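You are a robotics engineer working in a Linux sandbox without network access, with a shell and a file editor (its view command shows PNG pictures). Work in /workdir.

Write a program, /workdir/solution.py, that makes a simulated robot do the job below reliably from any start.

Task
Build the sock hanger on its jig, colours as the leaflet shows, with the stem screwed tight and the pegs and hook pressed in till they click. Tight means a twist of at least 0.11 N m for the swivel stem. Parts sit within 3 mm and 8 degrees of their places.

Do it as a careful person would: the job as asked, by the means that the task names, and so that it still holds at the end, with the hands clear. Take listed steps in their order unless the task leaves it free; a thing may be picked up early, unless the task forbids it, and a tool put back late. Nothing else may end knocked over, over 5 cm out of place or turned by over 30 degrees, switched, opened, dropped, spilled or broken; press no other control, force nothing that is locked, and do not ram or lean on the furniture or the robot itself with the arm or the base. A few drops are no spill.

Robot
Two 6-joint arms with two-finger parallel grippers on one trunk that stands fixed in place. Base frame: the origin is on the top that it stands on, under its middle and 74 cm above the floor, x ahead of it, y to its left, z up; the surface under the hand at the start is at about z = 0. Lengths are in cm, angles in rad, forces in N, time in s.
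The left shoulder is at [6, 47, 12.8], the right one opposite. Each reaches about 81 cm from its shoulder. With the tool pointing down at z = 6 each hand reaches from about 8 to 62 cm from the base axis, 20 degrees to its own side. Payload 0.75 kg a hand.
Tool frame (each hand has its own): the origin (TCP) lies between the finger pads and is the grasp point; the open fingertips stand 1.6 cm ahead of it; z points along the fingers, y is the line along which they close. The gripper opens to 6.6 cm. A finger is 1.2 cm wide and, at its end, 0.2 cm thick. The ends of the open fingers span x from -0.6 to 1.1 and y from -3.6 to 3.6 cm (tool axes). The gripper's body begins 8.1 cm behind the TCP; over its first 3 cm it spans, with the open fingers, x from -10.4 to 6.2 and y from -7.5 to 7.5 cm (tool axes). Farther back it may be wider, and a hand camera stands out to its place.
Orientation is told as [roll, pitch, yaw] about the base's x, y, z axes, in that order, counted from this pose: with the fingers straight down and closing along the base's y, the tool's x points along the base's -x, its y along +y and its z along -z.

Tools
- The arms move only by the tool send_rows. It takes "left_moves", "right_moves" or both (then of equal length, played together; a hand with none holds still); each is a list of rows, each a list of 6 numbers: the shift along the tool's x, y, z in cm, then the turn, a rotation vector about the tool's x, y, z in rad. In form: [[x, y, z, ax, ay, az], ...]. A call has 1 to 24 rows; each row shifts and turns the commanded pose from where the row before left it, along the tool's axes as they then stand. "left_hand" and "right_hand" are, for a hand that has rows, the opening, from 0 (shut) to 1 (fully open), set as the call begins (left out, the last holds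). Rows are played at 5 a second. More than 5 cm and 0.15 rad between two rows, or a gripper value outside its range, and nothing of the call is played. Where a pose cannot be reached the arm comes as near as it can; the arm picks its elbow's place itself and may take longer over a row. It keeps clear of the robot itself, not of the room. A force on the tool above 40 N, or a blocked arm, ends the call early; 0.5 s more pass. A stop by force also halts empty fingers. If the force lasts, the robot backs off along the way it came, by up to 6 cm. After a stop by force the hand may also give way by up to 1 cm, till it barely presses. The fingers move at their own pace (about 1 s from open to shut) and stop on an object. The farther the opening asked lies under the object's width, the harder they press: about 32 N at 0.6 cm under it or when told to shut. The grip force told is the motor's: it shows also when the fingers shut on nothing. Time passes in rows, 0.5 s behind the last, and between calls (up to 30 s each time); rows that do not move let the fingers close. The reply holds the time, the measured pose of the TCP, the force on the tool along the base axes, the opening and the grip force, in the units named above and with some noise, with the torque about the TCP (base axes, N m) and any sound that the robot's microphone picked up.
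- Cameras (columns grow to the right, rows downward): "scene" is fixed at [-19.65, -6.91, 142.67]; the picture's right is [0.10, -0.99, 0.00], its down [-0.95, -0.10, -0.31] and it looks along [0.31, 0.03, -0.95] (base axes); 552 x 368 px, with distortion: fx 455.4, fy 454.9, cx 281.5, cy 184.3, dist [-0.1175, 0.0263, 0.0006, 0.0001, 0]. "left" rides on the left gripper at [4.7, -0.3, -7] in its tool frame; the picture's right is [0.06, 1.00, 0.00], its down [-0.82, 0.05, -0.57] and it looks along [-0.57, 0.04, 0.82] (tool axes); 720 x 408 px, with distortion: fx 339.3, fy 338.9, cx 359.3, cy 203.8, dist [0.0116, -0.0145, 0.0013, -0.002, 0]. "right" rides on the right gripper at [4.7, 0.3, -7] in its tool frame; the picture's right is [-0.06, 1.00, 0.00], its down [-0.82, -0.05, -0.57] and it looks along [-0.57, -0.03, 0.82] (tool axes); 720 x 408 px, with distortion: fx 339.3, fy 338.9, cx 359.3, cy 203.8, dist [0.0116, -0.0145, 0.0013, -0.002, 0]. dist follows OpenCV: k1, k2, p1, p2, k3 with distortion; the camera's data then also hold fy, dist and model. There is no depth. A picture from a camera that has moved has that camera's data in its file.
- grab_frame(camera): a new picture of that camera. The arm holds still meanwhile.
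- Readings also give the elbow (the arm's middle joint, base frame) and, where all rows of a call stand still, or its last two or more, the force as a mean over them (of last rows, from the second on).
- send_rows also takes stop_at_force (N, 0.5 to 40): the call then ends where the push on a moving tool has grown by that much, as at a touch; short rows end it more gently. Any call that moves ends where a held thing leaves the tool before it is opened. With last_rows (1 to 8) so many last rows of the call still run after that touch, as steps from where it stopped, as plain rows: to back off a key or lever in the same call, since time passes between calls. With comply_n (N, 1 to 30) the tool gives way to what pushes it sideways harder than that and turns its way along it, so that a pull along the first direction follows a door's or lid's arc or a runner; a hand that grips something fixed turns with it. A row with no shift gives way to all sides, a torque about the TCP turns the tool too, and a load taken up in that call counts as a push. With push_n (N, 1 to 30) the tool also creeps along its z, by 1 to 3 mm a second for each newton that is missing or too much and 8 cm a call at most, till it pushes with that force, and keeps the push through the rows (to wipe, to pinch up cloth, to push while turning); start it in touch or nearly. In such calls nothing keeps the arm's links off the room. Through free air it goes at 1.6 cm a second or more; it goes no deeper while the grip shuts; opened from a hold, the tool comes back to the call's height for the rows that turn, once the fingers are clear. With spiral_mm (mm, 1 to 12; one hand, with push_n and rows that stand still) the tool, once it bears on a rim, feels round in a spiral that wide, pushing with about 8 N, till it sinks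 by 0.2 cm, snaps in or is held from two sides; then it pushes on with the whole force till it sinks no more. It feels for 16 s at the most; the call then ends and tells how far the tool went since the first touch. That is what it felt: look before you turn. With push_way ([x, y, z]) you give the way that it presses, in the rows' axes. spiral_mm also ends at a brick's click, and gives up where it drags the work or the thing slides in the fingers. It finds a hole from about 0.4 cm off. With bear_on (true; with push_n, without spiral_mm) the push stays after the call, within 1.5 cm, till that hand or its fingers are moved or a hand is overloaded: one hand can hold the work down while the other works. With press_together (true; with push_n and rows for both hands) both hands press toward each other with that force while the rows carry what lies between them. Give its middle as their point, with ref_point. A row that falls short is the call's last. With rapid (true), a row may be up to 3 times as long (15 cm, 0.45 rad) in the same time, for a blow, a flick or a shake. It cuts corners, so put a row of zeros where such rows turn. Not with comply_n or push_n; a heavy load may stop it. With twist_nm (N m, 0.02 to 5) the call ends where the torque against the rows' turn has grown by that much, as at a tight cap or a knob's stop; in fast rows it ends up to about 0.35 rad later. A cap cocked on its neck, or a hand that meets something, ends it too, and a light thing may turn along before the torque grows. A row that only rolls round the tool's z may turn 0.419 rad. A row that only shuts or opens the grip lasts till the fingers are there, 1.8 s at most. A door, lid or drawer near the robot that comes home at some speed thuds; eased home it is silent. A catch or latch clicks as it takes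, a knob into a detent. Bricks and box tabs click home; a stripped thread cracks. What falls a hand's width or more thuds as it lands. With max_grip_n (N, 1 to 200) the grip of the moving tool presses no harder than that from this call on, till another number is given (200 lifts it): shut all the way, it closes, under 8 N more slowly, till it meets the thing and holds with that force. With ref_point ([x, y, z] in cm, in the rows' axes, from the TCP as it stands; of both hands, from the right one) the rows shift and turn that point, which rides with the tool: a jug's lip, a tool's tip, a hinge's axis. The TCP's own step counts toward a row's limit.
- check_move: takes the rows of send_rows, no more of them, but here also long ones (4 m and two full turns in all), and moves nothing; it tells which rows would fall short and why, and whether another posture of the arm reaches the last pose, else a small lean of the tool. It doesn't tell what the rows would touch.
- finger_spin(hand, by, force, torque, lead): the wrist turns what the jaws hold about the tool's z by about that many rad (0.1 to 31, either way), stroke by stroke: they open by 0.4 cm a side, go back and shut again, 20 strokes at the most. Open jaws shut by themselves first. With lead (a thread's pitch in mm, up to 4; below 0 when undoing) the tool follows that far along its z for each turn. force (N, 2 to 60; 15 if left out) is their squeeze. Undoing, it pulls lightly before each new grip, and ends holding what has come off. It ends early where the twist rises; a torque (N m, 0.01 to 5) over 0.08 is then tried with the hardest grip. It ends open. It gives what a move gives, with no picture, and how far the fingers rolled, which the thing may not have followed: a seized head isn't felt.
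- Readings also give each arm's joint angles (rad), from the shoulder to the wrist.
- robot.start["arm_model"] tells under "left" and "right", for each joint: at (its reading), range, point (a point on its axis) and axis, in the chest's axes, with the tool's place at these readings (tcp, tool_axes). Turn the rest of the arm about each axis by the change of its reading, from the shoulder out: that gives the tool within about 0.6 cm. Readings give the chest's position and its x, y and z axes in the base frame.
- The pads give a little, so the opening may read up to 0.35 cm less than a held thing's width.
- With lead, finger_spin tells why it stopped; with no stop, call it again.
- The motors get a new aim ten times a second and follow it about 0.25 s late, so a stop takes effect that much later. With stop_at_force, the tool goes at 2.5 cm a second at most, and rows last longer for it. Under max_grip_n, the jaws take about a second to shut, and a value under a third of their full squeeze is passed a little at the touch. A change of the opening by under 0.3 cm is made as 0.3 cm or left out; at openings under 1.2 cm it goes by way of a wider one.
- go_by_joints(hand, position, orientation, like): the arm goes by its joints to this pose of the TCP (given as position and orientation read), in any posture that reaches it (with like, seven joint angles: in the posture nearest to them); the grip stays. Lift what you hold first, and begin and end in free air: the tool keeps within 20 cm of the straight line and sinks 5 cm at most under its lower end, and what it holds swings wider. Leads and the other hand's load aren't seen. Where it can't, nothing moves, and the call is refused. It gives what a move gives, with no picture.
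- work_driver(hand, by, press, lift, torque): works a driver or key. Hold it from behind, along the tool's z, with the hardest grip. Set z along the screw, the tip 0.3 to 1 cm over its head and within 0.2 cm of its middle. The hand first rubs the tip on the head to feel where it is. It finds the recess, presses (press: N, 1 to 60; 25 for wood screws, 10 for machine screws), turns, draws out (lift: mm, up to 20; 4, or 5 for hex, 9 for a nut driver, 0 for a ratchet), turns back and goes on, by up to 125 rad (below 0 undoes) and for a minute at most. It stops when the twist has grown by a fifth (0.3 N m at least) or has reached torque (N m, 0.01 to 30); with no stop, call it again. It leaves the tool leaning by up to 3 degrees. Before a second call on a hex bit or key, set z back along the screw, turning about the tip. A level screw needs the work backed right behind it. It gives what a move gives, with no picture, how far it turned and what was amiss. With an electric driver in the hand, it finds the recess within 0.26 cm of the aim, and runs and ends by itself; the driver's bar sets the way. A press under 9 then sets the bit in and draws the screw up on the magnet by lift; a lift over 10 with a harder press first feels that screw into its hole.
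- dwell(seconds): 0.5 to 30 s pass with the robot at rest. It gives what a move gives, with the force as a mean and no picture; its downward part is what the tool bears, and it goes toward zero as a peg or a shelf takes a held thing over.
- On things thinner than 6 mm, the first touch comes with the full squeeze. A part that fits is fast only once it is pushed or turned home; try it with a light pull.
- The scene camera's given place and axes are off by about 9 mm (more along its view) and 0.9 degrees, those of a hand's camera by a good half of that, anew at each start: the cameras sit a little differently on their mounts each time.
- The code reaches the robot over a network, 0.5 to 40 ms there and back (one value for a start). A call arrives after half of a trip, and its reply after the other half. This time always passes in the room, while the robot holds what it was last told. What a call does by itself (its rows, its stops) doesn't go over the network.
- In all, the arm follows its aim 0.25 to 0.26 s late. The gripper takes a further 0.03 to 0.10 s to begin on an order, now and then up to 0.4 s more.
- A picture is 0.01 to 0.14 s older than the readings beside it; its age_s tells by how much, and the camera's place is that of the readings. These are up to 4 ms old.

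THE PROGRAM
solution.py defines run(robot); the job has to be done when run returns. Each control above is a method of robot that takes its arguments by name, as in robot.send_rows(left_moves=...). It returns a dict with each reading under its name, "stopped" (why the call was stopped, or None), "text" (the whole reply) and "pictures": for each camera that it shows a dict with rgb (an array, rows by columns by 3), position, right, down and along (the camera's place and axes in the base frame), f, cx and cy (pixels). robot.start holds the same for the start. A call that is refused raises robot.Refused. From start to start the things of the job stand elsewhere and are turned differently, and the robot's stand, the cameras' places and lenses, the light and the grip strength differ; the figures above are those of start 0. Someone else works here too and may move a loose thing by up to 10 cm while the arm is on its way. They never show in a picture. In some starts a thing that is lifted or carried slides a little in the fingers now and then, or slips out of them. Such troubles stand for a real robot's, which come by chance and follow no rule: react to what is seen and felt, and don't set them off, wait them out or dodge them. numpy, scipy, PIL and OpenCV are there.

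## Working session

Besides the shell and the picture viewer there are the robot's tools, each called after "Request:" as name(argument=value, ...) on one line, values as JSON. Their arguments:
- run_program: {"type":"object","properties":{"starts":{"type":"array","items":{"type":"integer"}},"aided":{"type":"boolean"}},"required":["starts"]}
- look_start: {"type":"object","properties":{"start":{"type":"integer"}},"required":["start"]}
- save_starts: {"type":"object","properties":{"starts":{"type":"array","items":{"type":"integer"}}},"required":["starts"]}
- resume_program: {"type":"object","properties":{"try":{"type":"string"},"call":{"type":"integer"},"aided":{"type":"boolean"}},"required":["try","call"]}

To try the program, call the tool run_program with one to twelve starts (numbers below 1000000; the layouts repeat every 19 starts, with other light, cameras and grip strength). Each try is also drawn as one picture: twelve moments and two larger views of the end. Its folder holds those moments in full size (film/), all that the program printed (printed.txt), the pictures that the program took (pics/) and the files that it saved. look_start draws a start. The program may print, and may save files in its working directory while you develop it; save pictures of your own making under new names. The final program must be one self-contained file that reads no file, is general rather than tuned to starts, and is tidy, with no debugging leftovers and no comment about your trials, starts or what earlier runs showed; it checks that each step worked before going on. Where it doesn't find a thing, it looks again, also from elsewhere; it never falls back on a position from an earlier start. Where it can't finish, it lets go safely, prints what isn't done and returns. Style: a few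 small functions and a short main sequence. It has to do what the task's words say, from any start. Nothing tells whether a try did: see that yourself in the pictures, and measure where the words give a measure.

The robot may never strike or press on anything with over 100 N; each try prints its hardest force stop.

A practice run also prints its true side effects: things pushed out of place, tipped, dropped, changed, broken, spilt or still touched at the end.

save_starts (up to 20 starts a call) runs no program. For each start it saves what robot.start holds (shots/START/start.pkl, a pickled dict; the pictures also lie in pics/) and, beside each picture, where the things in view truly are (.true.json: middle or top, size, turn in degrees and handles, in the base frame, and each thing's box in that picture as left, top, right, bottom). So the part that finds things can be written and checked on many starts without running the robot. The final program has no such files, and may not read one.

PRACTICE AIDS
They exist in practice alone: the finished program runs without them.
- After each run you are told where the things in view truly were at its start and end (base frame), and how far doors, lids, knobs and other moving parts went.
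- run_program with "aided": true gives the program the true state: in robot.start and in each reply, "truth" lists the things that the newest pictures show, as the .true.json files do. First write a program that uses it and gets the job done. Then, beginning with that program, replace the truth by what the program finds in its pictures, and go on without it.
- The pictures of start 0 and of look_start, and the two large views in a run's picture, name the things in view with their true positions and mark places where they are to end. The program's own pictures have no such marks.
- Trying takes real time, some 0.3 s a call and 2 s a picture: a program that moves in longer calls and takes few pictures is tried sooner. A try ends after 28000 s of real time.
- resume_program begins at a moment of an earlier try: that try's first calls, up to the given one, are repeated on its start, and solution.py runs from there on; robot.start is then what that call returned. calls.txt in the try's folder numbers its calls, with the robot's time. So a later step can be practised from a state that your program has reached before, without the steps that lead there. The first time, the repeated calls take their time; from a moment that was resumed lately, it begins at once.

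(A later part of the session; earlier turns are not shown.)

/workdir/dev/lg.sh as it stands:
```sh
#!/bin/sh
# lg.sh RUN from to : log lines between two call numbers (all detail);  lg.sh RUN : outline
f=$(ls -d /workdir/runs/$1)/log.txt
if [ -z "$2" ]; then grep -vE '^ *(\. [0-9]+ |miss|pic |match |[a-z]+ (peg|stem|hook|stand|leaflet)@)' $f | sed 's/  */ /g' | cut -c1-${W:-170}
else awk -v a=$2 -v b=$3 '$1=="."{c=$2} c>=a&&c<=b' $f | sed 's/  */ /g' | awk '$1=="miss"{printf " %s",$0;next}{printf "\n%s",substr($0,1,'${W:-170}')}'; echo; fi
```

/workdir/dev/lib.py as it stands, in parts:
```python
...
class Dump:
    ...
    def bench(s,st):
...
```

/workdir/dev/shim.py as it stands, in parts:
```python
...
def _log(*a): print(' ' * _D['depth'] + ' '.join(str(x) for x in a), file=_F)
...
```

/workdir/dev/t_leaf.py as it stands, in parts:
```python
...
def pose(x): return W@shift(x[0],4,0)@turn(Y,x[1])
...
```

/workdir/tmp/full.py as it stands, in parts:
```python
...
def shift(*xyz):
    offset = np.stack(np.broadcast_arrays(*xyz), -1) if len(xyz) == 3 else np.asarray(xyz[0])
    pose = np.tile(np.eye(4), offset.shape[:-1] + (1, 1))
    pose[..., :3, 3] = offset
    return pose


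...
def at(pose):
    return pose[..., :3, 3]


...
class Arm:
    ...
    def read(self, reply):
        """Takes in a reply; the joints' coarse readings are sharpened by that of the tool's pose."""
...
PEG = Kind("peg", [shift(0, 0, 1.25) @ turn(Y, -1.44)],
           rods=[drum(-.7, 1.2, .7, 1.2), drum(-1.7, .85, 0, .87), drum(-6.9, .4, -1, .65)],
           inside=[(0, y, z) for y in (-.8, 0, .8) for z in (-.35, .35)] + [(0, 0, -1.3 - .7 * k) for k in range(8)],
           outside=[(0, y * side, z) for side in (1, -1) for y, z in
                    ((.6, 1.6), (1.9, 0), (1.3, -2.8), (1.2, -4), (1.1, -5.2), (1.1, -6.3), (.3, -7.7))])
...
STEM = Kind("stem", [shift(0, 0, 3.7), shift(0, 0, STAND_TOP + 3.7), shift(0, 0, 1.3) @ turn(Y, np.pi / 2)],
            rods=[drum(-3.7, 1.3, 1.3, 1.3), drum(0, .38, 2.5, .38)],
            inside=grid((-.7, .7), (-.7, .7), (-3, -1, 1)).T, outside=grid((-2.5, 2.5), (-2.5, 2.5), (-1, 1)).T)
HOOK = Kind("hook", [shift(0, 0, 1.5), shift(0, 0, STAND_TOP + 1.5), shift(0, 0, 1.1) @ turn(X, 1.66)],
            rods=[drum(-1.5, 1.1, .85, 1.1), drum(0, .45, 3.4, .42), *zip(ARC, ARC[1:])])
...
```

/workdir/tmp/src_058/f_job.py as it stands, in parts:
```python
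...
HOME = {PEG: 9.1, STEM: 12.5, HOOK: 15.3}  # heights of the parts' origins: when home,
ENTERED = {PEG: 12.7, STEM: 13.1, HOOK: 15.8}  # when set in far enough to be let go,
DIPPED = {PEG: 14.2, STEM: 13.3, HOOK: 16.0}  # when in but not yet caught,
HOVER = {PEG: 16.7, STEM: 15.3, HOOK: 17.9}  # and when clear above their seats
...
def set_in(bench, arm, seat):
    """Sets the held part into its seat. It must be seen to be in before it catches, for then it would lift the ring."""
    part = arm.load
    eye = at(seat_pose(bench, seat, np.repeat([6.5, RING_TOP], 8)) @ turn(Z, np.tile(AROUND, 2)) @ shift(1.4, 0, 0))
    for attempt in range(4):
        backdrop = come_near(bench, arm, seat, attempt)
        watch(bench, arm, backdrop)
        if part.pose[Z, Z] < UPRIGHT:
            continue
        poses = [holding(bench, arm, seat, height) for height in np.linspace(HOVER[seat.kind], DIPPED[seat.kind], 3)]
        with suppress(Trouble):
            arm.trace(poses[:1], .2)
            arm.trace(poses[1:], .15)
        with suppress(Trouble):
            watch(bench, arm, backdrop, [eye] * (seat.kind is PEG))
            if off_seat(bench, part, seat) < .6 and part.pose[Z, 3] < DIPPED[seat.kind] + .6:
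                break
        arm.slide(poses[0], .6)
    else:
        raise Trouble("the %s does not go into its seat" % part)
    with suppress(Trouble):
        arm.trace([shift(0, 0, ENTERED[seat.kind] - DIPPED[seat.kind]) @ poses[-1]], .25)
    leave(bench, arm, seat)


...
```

```bash
cd /workdir; for s in 110 111 113; do sh dev/lg.sh 058_start$s 1 2000 | awk '/> watch.*\[\]/{n++} n==2{print; if (/> press /) exit}' | cut -c1-140; done | head -75; sh dev/lg.sh 054_start101 1 2000 | awk '/> watch.*\[\]/{n++} n==1{print; if (/> stroke/) exit}' | cut -c1-140
```

```text
 > watch right view133 [] call 862 ev 257
 pic 135 left call 863 [26.37 11.22 28.84]
 < watch blue hook@[35.85 -4.88 16.11][-0.01 -0.01 1. ] hold [0.24 0. 0.93] [-0.43 -0. -0.9 ] TRUE-EST [ 0.06 0.01 -0.01] tilt 0/1 cpu 0.2
 . 864 1652.1 r 4 [35.77 -5.01 16.73] F [-0.1, 0.0, 0.6] Tz 0.0 w 2.04 33.2 q [ 0.17 0.93 -0.32]   miss [0.04 0.04 0.01]
 > leave right blue hook(0.0,0.0) call 864 ev 258
 . 865 1653.5 r 2 [35.71 -4.98 16.71] F [-0.5, -0.1, 1.0] Tz 0.0 w 4.14 0.0 q [ 0.18 0.93 -0.32] 
 . 866 1655.5 r 7 [35.11 -6.59 23.71] F [-0.3, 0.2, -2.8] Tz 0.0 w 4.14 0.2 q [ 0.17 1.15 -0.3 ]   miss [-0.23 0.04 -0.58]
 > press_hook blue hook(0.0,0.0) call 866 ev 259
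 . 867 1658.7 l 13 [33.62 42.78 34.59] F [-0.4, -1.2, -2.0] Tz 0.04 w 6.6 0.1 q [0.01 1.7 0. ] 
 . 868 1659.7 r 2 [34.03 -9.12 25.76] F [1.9, 4.3, 1.5] Tz -0.07 w 4.14 0.1 q [ 0.17 1.15 -0.32] 
 . 869 1662.2 r 7 [34.76 -7.88 22.74] F [0.2, 0.8, 2.0] Tz 0.04 w 4.14 0.0 q [ 0.17 1.07 -0.32]   miss [ 0.14 -0.15 0.24]
 . 870 1664.0 r 6 [35.13 -6.79 20.4 ] F [1.1, 0.6, 1.1] Tz -0.01 w 4.14 0.0 q [ 0.17 1.01 -0.32]   miss [ 0.07 -0.1 0.14]
 . 871 1665.7 r 5 [35.48 -5.82 18.46] F [0.2, -0.3, 2.2] Tz -0.02 w 4.14 0.1 q [ 0.17 0.96 -0.33]   miss [ 0.07 0.04 -0.02]
 . 872 1667.3 r 5 [35.63 -5. 16.58] F [0.6, 0.1, 1.8] Tz 0.01 w 4.14 0.1 q [ 0.17 0.92 -0.33]   miss [-0.13 0.04 -0.11]
 . 873 1668.6 r 3 [35.61 -5.03 16.55] F [-1.6, -1.7, -1.4] Tz -0.01 w 4.14 0.0 q [ 0.17 0.93 -0.32]   miss [-0.15 0. -0.14]
 . 874 1669.7 r 3 [35.64 -4.89 16.65] F [1.0, 1.2, -0.2] Tz 0.02 w 4.14 0.1 q [ 0.17 0.92 -0.32]   miss [-0.12 0.15 -0.04]
 . 875 1670.9 r 3 [35.76 -4.92 16.7 ] F [2.4, 2.3, 0.8] Tz -0.04 w 4.14 0.0 q [ 0.18 0.92 -0.33]   miss [0. 0.12 0.02]
 . 876 1672.2 r 2 [35.77 -5.02 16.64] F [1.0, 0.7, -0.8] Tz 0.02 w 2.07 32.7 q [ 0.18 0.92 -0.33] 
 > press right arr call 876 ev 260
 > watch right view189 [] call 993 ev 254
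 pic 191 left call 994 [23.91 21.03 30.08]
 < watch blue hook@[35.43 5.07 16.17][-0.01 -0.01 1. ] hold [ 0.5 -0. 0.9] [-0.43 0. -0.9 ] TRUE-EST [-0.04 -0.03 0.03] tilt 0/1 cpu 0.3
 . 995 1772.8 r 4 [35.44 5.14 16.93] F [2.8, 4.7, 1.1] Tz 0.02 w 2.05 32.8 q [ 0.15 1.09 -0.16]   miss [0.04 0.04 0.13]
 > leave right blue hook(0.0,0.0) call 995 ev 255
 . 996 1774.1 r 2 [35.3 5.21 16.78] F [3.4, 4.6, 0.2] Tz -0.03 w 4.15 0.0 q [ 0.16 1.09 -0.16] 
 . 997 1775.7 r 5 [34.48 3.19 21.26] F [-0.1, 0.7, -1.7] Tz -0.04 w 4.15 0.0 q [ 0.17 1.18 -0.16]   miss [-0.15 -0.06 -0.1 ]
 > press_hook blue hook(0.0,0.0) call 997 ev 256
 . 998 1778.5 l 11 [32.66 42.94 33.8 ] F [0.2, -0.4, -2.0] Tz -0.06 w 6.58 0.0 q [ 0.02 1.7 -0. ] 
 . 999 1779.7 r 3 [33.43 0.86 25.57] F [2.6, 3.8, 0.5] Tz 0.06 w 4.15 0.0 q [ 0.15 1.26 -0.16] 
 . 1000 1782.2 r 7 [34.21 2.12 22.85] F [0.0, 0.4, 3.0] Tz -0.06 w 4.15 0.1 q [ 0.16 1.18 -0.16]   miss [ 0.02 -0.05 0.26]
 . 1001 1784.1 r 6 [34.63 3.12 20.53] F [-1.2, -0.6, 1.1] Tz -0.01 w 4.15 0.1 q [ 0.15 1.13 -0.16]   miss [-0.01 -0.1 0.17]
 . 1002 1785.6 r 5 [34.89 4.16 18.63] F [-3.9, -6.2, -0.5] Tz 0.04 w 4.15 0.0 q [ 0.15 1.09 -0.16]   miss [-0.1 0.11 0.06]
 . 1003 1786.7 r 3 [35.01 4.13 18.64] F [-1.3, -3.2, -0.8] Tz -0.05 w 4.15 0.0 q [ 0.15 1.09 -0.17]   miss [0.02 0.08 0.07]
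 . 1004 1788.4 r 5 [35.47 4.91 17.01] F [-0.8, -1.6, 0.3] Tz 0.03 w 4.15 0.1 q [ 0.15 1.07 -0.17]   miss [0.13 0.03 0.22]
 . 1005 1789.5 r 3 [35.45 4.89 16.97] F [2.3, 3.1, 1.1] Tz 0.02 w 4.15 0.0 q [ 0.15 1.07 -0.17]   miss [0.11 0.01 0.18]
 . 1006 1790.6 r 3 [35.31 4.85 16.76] F [2.7, 3.2, 0.6] Tz 0.08 w 4.15 0.2 q [ 0.16 1.07 -0.17]   miss [-0.03 -0.04 -0.03]
 . 1007 1791.9 r 2 [35.26 4.9 16.52] F [2.3, 4.0, 0.0] Tz -0.02 w 2.05 33.4 q [ 0.15 1.06 -0.16] 
 > press right arr call 1007 ev 257
 > watch right view127 [] call 794 ev 236
 pic 129 left call 795 [21.24 9.18 28.97]
 < watch blue hook@[35.42 -4.73 16.14][ 0. -0.01 1. ] hold [ 0.27 -0. 0.95] [-0.43 0. -0.9 ] TRUE-EST [-0.06 -0.07 0.06] tilt 0/0 cpu 0.3
 . 796 1559.8 r 4 [35.48 -5.02 16.87] F [0.4, 1.8, 2.3] Tz 0.06 w 2.05 32.7 q [ 0.07 0.93 -0.27]   miss [ 0.07 -0.06 0.11]
 > leave right blue hook(0.0,0.0) call 796 ev 237
 . 797 1561.1 r 2 [35.41 -4.99 16.72] F [0.3, 1.4, 1.7] Tz -0.02 w 4.14 0.1 q [ 0.08 0.93 -0.27] 
 . 798 1563.1 r 7 [35.07 -6.71 23.92] F [0.2, 1.2, -3.5] Tz 0.05 w 4.14 0.0 q [ 0.07 1.15 -0.26]   miss [ 0.03 -0.11 -0.39]
 > press_hook blue hook(0.0,0.0) call 798 ev 238
 . 799 1568.2 l 22 [33.08 43.27 34.36] F [2.3, -0.8, 2.3] Tz 0.05 w 6.59 0.0 q [-0.01 1.71 -0. ] 
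 . 800 1569.2 r 2 [33.69 -8.98 25.7 ] F [2.3, 4.7, 2.4] Tz -0.03 w 4.14 0.0 q [ 0.07 1.16 -0.26] 
 . 801 1571.6 r 7 [34.54 -7.82 22.94] F [0.3, -0.2, 2.9] Tz 0.01 w 4.14 0.1 q [ 0.08 1.07 -0.27]   miss [ 0.19 -0.12 0.3 ]
 . 802 1573.0 r 4 [34.46 -7.79 22.73] F [-0.1, -0.2, 1.7] Tz -0.03 w 4.14 0.1 q [ 0.08 1.07 -0.28]   miss [ 0.12 -0.09 0.09]
 . 803 1574.8 r 6 [34.81 -6.78 20.54] F [0.8, 0.5, 2.3] Tz -0.03 w 4.14 0.1 q [ 0.08 1.01 -0.28]   miss [ 0.04 -0.09 0.15]
 . 804 1576.4 r 5 [35.18 -5.79 18.69] F [1.1, 0.6, 2.3] Tz 0.08 w 4.14 0.0 q [ 0.07 0.97 -0.28]   miss [0.06 0.08 0.1 ]
 . 805 1578.0 r 5 [35.4 -5.01 16.69] F [0.6, -0.2, 1.7] Tz 0.07 w 4.14 0.1 q [ 0.07 0.93 -0.27]   miss [-0.06 0.05 -0.11]
 . 806 1579.3 r 2 [35.46 -4.93 16.65] F [1.1, -1.0, 4.8] Tz 0.04 w 2.05 33.2 q [ 0.07 0.92 -0.27] 
 > press right arr call 806 ev 239
 > watch left view118 [] call 700 ev 212
 pic 120 right call 701 [ 22.96 -18.72 23.66]
 < watch black stem@[31.03 0.07 13.64][-0.03 0.05 1. ] hold [-0.06 0. 0.69] [-0.32 -0. -0.95] TRUE-EST [ 0.1 -0.01 -0.14] tilt 4/4 cpu 0.1
 . 702 1298.5 l 4 [30.87 0.31 14.02] F [0.1, -1.3, 0.4] Tz -0.02 w 2.45 32.7 q [-0.03 1.01 0.16]   miss [-0.01 -0. 0.11]
 > leave left black stem(0.0,0.0) call 702 ev 213
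 . 703 1299.7 l 2 [30.82 0.44 13.82] F [-1.4, 2.6, 0.2] Tz -0.02 w 4.44 0.1 q [-0.03 1.01 0.16] 
 . 704 1301.7 l 7 [30.08 1.66 21.16] F [-0.6, 0.3, -3.2] Tz 0.05 w 4.44 0.1 q [-0.02 1.23 0.14]   miss [-0.26 -0.03 -0.38]
 > tighten_stem black stem(0.0,0.0) call 704 ev 214
 . 705 1305.1 r 14 [ 33.52 -42.45 34.66] F [-0.2, 0.3, -1.9] Tz 0.05 w 6.58 0.0 q [ 0.01 1.7 -0.01] 
 . 706 1306.8 l 6 [31.02 -0.09 17.64] F [-4.1, 7.9, -2.6] Tz -0.02 w 4.13 0.1 q [0.01 1.79 0.36] 
 . 707 1308.5 l 5 [30.99 -0.05 15.29] F [4.1, -8.6, 2.5] Tz -0.02 w 4.13 0.1 q [0.01 1.7 0.36]   miss [-0.06 -0.08 -0.21]
 . 708 1309.9 l 4 [31.06 -0.04 13.59] F [4.1, -7.5, 1.2] Tz -0.02 w 4.13 0.0 q [0.01 1.64 0.36]   miss [ 0.01 -0.07 -0.01]
 > stroke left black stem(0.0,0.0) 22 call 708 ev 215
```

```bash
cd /workdir; cat dev/x3.py; python - <<'E'
p='src/f_job.py';s=open(p).read()
s=s.replace("DIPPED = {PEG: 14.2, STEM: 13.3, HOOK: 16.0}","DIPPED = {PEG: 14.2, STEM: 13.1, HOOK: 15.8}")
s=s.replace("part.pose[Z, 3] < DIPPED[seat.kind] + .6:","part.pose[Z, 3] < DIPPED[seat.kind] + .48:  # or it is on the rim")
open(p,'w').write(s)
E
grep -n "on the rim" src/f_job.py | awk '{print length($0)-4": "$0}'
```

```text
_rl = read_leaflet
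def read_leaflet(bench): return _rl(bench)[12:]
117: 130:            if off_seat(bench, part, seat) < .6 and part.pose[Z, 3] < DIPPED[seat.kind] + .48:  # or it is on the rim
```

```bash
cd /workdir; sed -i 's/DIPPED\[seat.kind\] + .48:  # or it is on the rim/DIPPED[seat.kind] + .5:  # else it is on the rim/' src/f_job.py
cat > dev/x7.py <<'E'
# stem + hook only; the first attempt at each aims beside the seat
_rl = read_leaflet
def read_leaflet(bench): return _rl(bench)[12:]
_cn, _ho, _off = come_near, holding, [np.zeros(3)]
def come_near(bench, arm, seat, attempt):
    a = at(bench.ring)[0] * 1e4 % 6.28 + (seat.kind is HOOK)
    _off[0] = np.array([np.cos(a), np.sin(a), 0]) * (attempt == 0) * (.4 if seat.kind is HOOK else .45); _log('OFFSET', _off[0])
    return _cn(bench, arm, seat, attempt)
def holding(bench, arm, seat, height): return shift(_off[0] * (height != HOME[seat.kind])) @ _ho(bench, arm, seat, height)
E
sh dev/build.sh dev/x7.py
```

```text
1708 solution.py
```

Request:
run_program(starts=[0,1,2,3,4,125], aided=true)

```text
start 0: the program ran to its end; ended at 453 s after 245 calls; force stops 0; side effects: none; picture: runs/063_start0/film.png
truly, at the start (base frame, cm): hanging peg middle [43.4, 34.9, 0.8], turned -92.0 degrees; hanging peg middle [13.0, -24.4, 0.8], turned -22.0 degrees; hanging peg middle [12.9, 23.8, 0.8], turned -103.0 degrees; hanging peg middle [21.0, -35.3, 0.8], turned 23.0 degrees; hanging peg middle [31.4, -16.2, 0.9], turned -49.0 degrees; hanging peg middle [39.8, 18.0, 0.8], turned 131.0 degrees; hanging peg middle [42.5, -25.7, 0.8], turned 87.0 degrees; hanging peg middle [43.9, 30.4, 0.8], turned -122.0 degrees; hanging peg middle [26.2, 35.1, 0.8], turned -19.0 degrees; hanging peg middle [38.6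, -16.4, 0.8], turned -126.0 degrees; hanging peg middle [36.3, 16.3, 0.9], turned -56.0 degrees; hanging peg middle [14.0, -12.8, 0.8], turned -29.0 degrees; swivel stem middle [38.7, 28.0, 10.5], turned -88.0 degrees; swivel hook middle [37.8, -27.0, 12.1], turned -90.0 degrees; hanger ring middle [31.0, 0.0, 8.9], turned -90.0 degrees; peg stand middle [29.5, -27.0, 4.3], turned -90.0 degrees
truly, at the end (base frame, cm): hanging peg middle [43.4, 34.9, 0.8], turned -92.0 degrees; hanging peg middle [13.0, -24.4, 0.8], turned -22.0 degrees; hanging peg middle [12.9, 23.8, 0.8], turned -103.0 degrees; hanging peg middle [21.0, -35.3, 0.8], turned 23.0 degrees; hanging peg middle [31.4, -16.2, 0.9], turned -49.0 degrees; hanging peg middle [39.8, 18.0, 0.8], turned 131.0 degrees; hanging peg middle [42.5, -25.7, 0.8], turned 87.0 degrees; hanging peg middle [43.9, 30.4, 0.8], turned -122.0 degrees; hanging peg middle [26.2, 35.1, 0.8], turned -19.0 degrees; hanging peg middle [38.6, -16.4, 0.8], turned -126.0 degrees; hanging peg middle [36.3, 16.3, 0.9], turned -56.0 degrees; hanging peg middle [14.0, -12.8, 0.8], turned -29.0 degrees; swivel stem middle [31.0, 0.0, 11.9], turned -108.0 degrees; swivel hook middle [31.0, 0.0, 18.5], turned -113.0 degrees; peg stand middle [30.4, 27.8, 4.3], turned -87.0 degrees; peg stand middle [29.4, -27.0, 4.3], turned -90.0 degrees
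The hanger is built.
calls 245 pics 57 real 379 cpu 25

start 1: the program ran to its end; ended at 462 s after 245 calls; force stops 0; side effects: none; picture: runs/063_start1/film.png
truly, at the start (base frame, cm): hanging peg middle [21.8, 14.0, 0.8], turned 9.0 degrees; hanging peg middle [18.0, -16.3, 0.8], turned 125.0 degrees; hanging peg middle [36.4, 9.8, 0.8], turned -23.0 degrees; hanging peg middle [35.0, -22.4, 0.8], turned 165.0 degrees; hanging peg middle [30.4, -43.0, 0.8], turned -173.0 degrees; hanging peg middle [11.6, 20.9, 0.8], turned 83.0 degrees; hanging peg middle [44.0, -24.0, 0.8], turned -170.0 degrees; hanging peg middle [17.0, 27.6, 1.0], turned -128.0 degrees; hanging peg middle [52.6, 11.0, 0.8], turned -89.0 degrees; hanging peg middle [19.4, -31.1, 0.8], turned 17.0 degrees; hanging peg middle [38.6, -45.3, 0.8], turned -68.0 degrees; swivel stem middle [32.2, 21.6, 10.5], turned -86.0 degrees; swivel hook middle [42.9, -34.4, 12.1], turned -83.0 degrees; hanger ring middle [36.0, -5.0, 8.9], turned -90.0 degrees; peg stand middle [24.0, 21.0, 4.3], turned -86.0 degrees; peg stand middle [34.7, -35.3, 4.3], turned -83.0 degrees
truly, at the end (base frame, cm): hanging peg middle [21.8, 14.0, 0.8], turned 9.0 degrees; hanging peg middle [18.0, -16.3, 0.8], turned 125.0 degrees; hanging peg middle [36.4, 9.8, 0.8], turned -23.0 degrees; hanging peg middle [35.0, -22.4, 0.8], turned 165.0 degrees; hanging peg middle [30.4, -43.0, 0.8], turned -173.0 degrees; hanging peg middle [11.6, 20.9, 0.8], turned 83.0 degrees; hanging peg middle [44.0, -24.0, 0.8], turned -170.0 degrees; hanging peg middle [17.0, 27.6, 1.0], turned -129.0 degrees; hanging peg middle [52.6, 11.0, 0.8], turned -89.0 degrees; hanging peg middle [19.4, -31.1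, 0.8], turned 17.0 degrees; hanging peg middle [38.6, -45.3, 0.8], turned -68.0 degrees; swivel stem middle [35.9, -5.0, 11.9], turned -87.0 degrees; swivel hook middle [35.9, -5.0, 18.5], turned -120.0 degrees; peg stand middle [34.6, -35.4, 4.3], turned -83.0 degrees; peg stand middle [23.9, 21.0, 4.3], turned -85.0 degrees
The hanger is built.
calls 245 pics 60 real 374 cpu 25

start 2: the program ran to its end; ended at 485 s after 268 calls; force stops 0; side effects: none; picture: runs/063_start2/film.png
truly, at the start (base frame, cm): hanging peg middle [19.1, 30.2, 0.8], turned -51.0 degrees; hanging peg middle [50.0, -12.6, 0.8], turned 113.0 degrees; hanging peg middle [39.7, 21.1, 0.8], turned -151.0 degrees; hanging peg middle [51.0, -2.9, 0.8], turned -136.0 degrees; hanging peg middle [17.8, -5.3, 0.8], turned 95.0 degrees; hanging peg middle [37.9, 43.5, 0.8], turned 118.0 degrees; hanging peg middle [20.3, -25.2, 0.8], turned 96.0 degrees; hanging peg middle [21.4, 43.5, 0.8], turned 102.0 degrees; hanging peg middle [18.2, 36.6, 0.8], turned -56.0 degrees; hanging peg middle [31.8, -13.4, 1.0], turned -56.0 degrees; hanging peg middle [50.8, 36.4, 0.8], turned -143.0 degrees; hanging peg middle [40.5, -12.0, 0.9], turned -39.0 degrees; swivel hook middle [42.8, -22.0, 12.1], turned -90.0 degrees; hanger ring middle [36.0, 5.0, 8.9], turned -90.0 degrees; peg stand middle [34.5, -22.0, 4.3], turned -90.0 degrees; peg stand middle [34.5, 32.0, 4.3], turned -90.0 degrees
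truly, at the end (base frame, cm): hanging peg middle [19.1, 30.2, 0.8], turned -51.0 degrees; hanging peg middle [50.0, -12.6, 0.8], turned 113.0 degrees; hanging peg middle [39.7, 21.1, 0.8], turned -151.0 degrees; hanging peg middle [51.0, -2.9, 0.8], turned -136.0 degrees; hanging peg middle [17.8, -5.3, 0.8], turned 95.0 degrees; hanging peg middle [37.9, 43.5, 0.8], turned 118.0 degrees; hanging peg middle [20.3, -25.2, 0.8], turned 96.0 degrees; hanging peg middle [21.4, 43.5, 0.8], turned 102.0 degrees; hanging peg middle [18.2, 36.6, 0.8], turned -56.0 degrees; hanging peg middle [31.8, -13.4, 1.0], turned -56.0 degrees; hanging peg middle [50.8, 36.4, 0.8], turned -143.0 degrees; hanging peg middle [40.5, -12.0, 0.9], turned -39.0 degrees; swivel stem middle [36.0, 5.0, 11.9], turned -117.0 degrees; swivel hook middle [36.0, 5.0, 18.5], turned -113.0 degrees; peg stand middle [34.4, 32.1, 4.3], turned -90.0 degrees; peg stand middle [34.5, -22.0, 4.3], turned -90.0 degrees
The hanger is built.
calls 268 pics 63 real 392 cpu 26

start 3: the program ran to its end; ended at 465 s after 258 calls; force stops 0; side effects: none; picture: runs/063_start3/film.png
truly, at the start (base frame, cm): hanging peg middle [34.2, 23.8, 0.8], turned -178.0 degrees; hanging peg middle [18.0, -10.4, 0.9], turned -58.0 degrees; hanging peg middle [19.8, 34.8, 0.8], turned 80.0 degrees; hanging peg middle [27.6, -39.0, 0.8], turned -10.0 degrees; hanging peg middle [37.6, -37.2, 0.8], turned -148.0 degrees; hanging peg middle [48.4, 32.2, 0.8], turned 79.0 degrees; hanging peg middle [23.3, -10.0, 0.9], turned 93.0 degrees; hanging peg middle [25.4, 40.9, 0.8], turned -46.0 degrees; hanging peg middle [23.6, 22.5, 0.9], turned -85.0 degrees; hanging peg middle [31.7, -35.2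, 0.9], turned -150.0 degrees; hanging peg middle [18.8, 24.9, 0.8], turned 48.0 degrees; hanging peg middle [21.0, -24.0, 0.8], turned -97.0 degrees; swivel stem middle [42.8, 32.0, 10.5], turned -90.0 degrees; swivel hook middle [45.3, -26.3, 12.1], turned -90.0 degrees; hanger ring middle [36.0, 5.0, 8.9], turned -90.0 degrees; peg stand middle [37.0, -26.3, 4.3], turned -90.0 degrees
truly, at the end (base frame, cm): hanging peg middle [34.2, 23.8, 0.8], turned -178.0 degrees; hanging peg middle [18.0, -10.4, 0.9], turned -58.0 degrees; hanging peg middle [19.8, 34.8, 0.8], turned 80.0 degrees; hanging peg middle [27.6, -39.0, 0.8], turned -10.0 degrees; hanging peg middle [37.6, -37.2, 0.8], turned -148.0 degrees; hanging peg middle [48.4, 32.2, 0.8], turned 79.0 degrees; hanging peg middle [23.3, -10.0, 0.9], turned 93.0 degrees; hanging peg middle [25.4, 40.9, 0.8], turned -46.0 degrees; hanging peg middle [23.6, 22.5, 0.9], turned -85.0 degrees; hanging peg middle [31.7, -35.2, 0.9], turned -149.0 degrees; hanging peg middle [18.8, 24.9, 0.8], turned 48.0 degrees; hanging peg middle [21.0, -24.0, 0.8], turned -97.0 degrees; swivel stem middle [36.1, 5.1, 11.9], turned -164.0 degrees; swivel hook middle [36.1, 5.0, 18.5], turned -112.0 degrees; peg stand middle [34.5, 32.0, 4.3], turned -90.0 degrees; peg stand middle [36.7, -26.4, 4.3], turned -90.0 degrees
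The hanger is built.
calls 258 pics 60 real 385 cpu 25

start 4: the program ran to its end; ended at 1640 s after 1114 calls; force stops 0; side effects: none; picture: runs/063_start4/film.png
truly, at the start (base frame, cm): hanging peg middle [37.9, 43.4, 0.8], turned 147.0 degrees; hanging peg middle [42.4, -33.9, 0.8], turned 4.0 degrees; hanging peg middle [34.5, 22.7, 0.8], turned -177.0 degrees; hanging peg middle [21.2, -31.6, 0.8], turned 136.0 degrees; hanging peg middle [34.8, -33.8, 0.8], turned -131.0 degrees; hanging peg middle [29.4, 27.7, 0.9], turned -21.0 degrees; hanging peg middle [34.1, -11.7, 0.8], turned -23.0 degrees; hanging peg middle [43.3, 24.0, 0.8], turned -119.0 degrees; hanging peg middle [56.5, 32.4, 0.8], turned 64.0 degrees; hanging peg middle [47.9, -10.8, 0.8], turned 180.0 degrees; hanging peg middle [55.4, 38.1, 0.8], turned 18.0 degrees; hanging peg middle [39.9, -13.7, 0.8], turned -165.0 degrees; swivel stem middle [48.7, 35.5, 10.5], turned -72.0 degrees; swivel hook middle [42.8, -22.0, 12.1], turned -90.0 degrees; hanger ring middle [36.0, 5.0, 8.9], turned -90.0 degrees; peg stand middle [34.5, -22.0, 4.3], turned -90.0 degrees
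truly, at the end (base frame, cm): hanging peg middle [37.9, 43.4, 0.8], turned 147.0 degrees; hanging peg middle [42.4, -33.9, 0.8], turned 4.0 degrees; hanging peg middle [34.5, 22.7, 0.8], turned -177.0 degrees; hanging peg middle [21.2, -31.6, 0.8], turned 136.0 degrees; hanging peg middle [34.8, -33.8, 0.8], turned -131.0 degrees; hanging peg middle [29.4, 27.7, 0.9], turned -21.0 degrees; hanging peg middle [34.1, -11.7, 0.8], turned -23.0 degrees; hanging peg middle [43.3, 24.0, 0.8], turned -119.0 degrees; hanging peg middle [56.5, 32.4, 0.8], turned 64.0 degrees; hanging peg middle [47.9, -10.8, 0.8], turned 180.0 degrees; hanging peg middle [55.4, 38.1, 0.8], turned 18.0 degrees; hanging peg middle [39.9, -13.7, 0.8], turned -165.0 degrees; swivel stem middle [36.0, 4.9, 11.9], turned -138.0 degrees; swivel hook middle [40.6, 1.6, 1.8], turned 59.0 degrees; peg stand middle [40.7, 32.8, 4.3], turned -72.0 degrees; peg stand middle [34.4, -22.0, 4.3], turned -90.0 degrees
Trouble: the blue hook cannot be brought to its seat as it is held
Trouble: the fingers missed the blue hook
Trouble: the part was not found
Trouble: the part was not found
Trouble: the part was not found
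Trouble: the part was not found
Trouble: the part was not found
Trouble: the part was not found
Not done (given up after 8 tries): blue hook
calls 1114 pics 435 real 1317 cpu 188

start 125: the program ran to its end; ended at 559 s after 308 calls; force stops 0; side effects: none; picture: runs/063_start125/film.png
truly, at the start (base frame, cm): hanging peg middle [16.3, 17.1, 0.8], turned -93.0 degrees; hanging peg middle [35.4, -12.4, 0.9], turned 97.0 degrees; hanging peg middle [29.0, 41.5, 0.8], turned -179.0 degrees; hanging peg middle [47.4, -29.1, 0.9], turned 120.0 degrees; hanging peg middle [45.0, -13.0, 0.8], turned -40.0 degrees; hanging peg middle [39.2, 20.6, 0.8], turned -45.0 degrees; hanging peg middle [39.8, -34.0, 0.8], turned -90.0 degrees; hanging peg middle [51.3, 33.3, 0.8], turned 132.0 degrees; hanging peg middle [27.4, -30.3, 0.9], turned -69.0 degrees; hanging peg middle [20.3, 40.8, 0.8], turned 56.0 degrees; hanging peg middle [49.2, -24.3, 0.9], turned 124.0 degrees; swivel stem middle [39.5, 32.2, 10.5], turned -94.0 degrees; swivel hook middle [42.8, -22.0, 12.1], turned -90.0 degrees; hanger ring middle [36.0, 5.0, 8.9], turned -90.0 degrees; peg stand middle [34.5, -22.0, 4.3], turned -90.0 degrees; peg stand middle [31.2, 32.8, 4.3], turned -94.0 degrees
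truly, at the end (base frame, cm): hanging peg middle [16.3, 17.1, 0.8], turned -93.0 degrees; hanging peg middle [35.4, -12.4, 0.9], turned 97.0 degrees; hanging peg middle [29.0, 41.5, 0.8], turned -179.0 degrees; hanging peg middle [47.4, -29.1, 0.9], turned 120.0 degrees; hanging peg middle [45.0, -13.0, 0.8], turned -40.0 degrees; hanging peg middle [39.2, 20.6, 0.8], turned -45.0 degrees; hanging peg middle [39.8, -34.0, 0.8], turned -90.0 degrees; hanging peg middle [51.3, 33.3, 0.8], turned 132.0 degrees; hanging peg middle [27.4, -30.3, 0.9], turned -69.0 degrees; hanging peg middle [20.3, 40.8, 0.8], turned 56.0 degrees; hanging peg middle [49.2, -24.3, 0.9], turned 124.0 degrees; swivel stem middle [36.1, 5.0, 11.9], turned -142.0 degrees; swivel hook middle [36.1, 5.0, 18.5], turned -111.0 degrees; peg stand middle [31.1, 32.8, 4.3], turned -94.0 degrees; peg stand middle [34.5, -22.0, 4.3], turned -90.0 degrees
The hanger is built.
calls 308 pics 80 real 454 cpu 35
```

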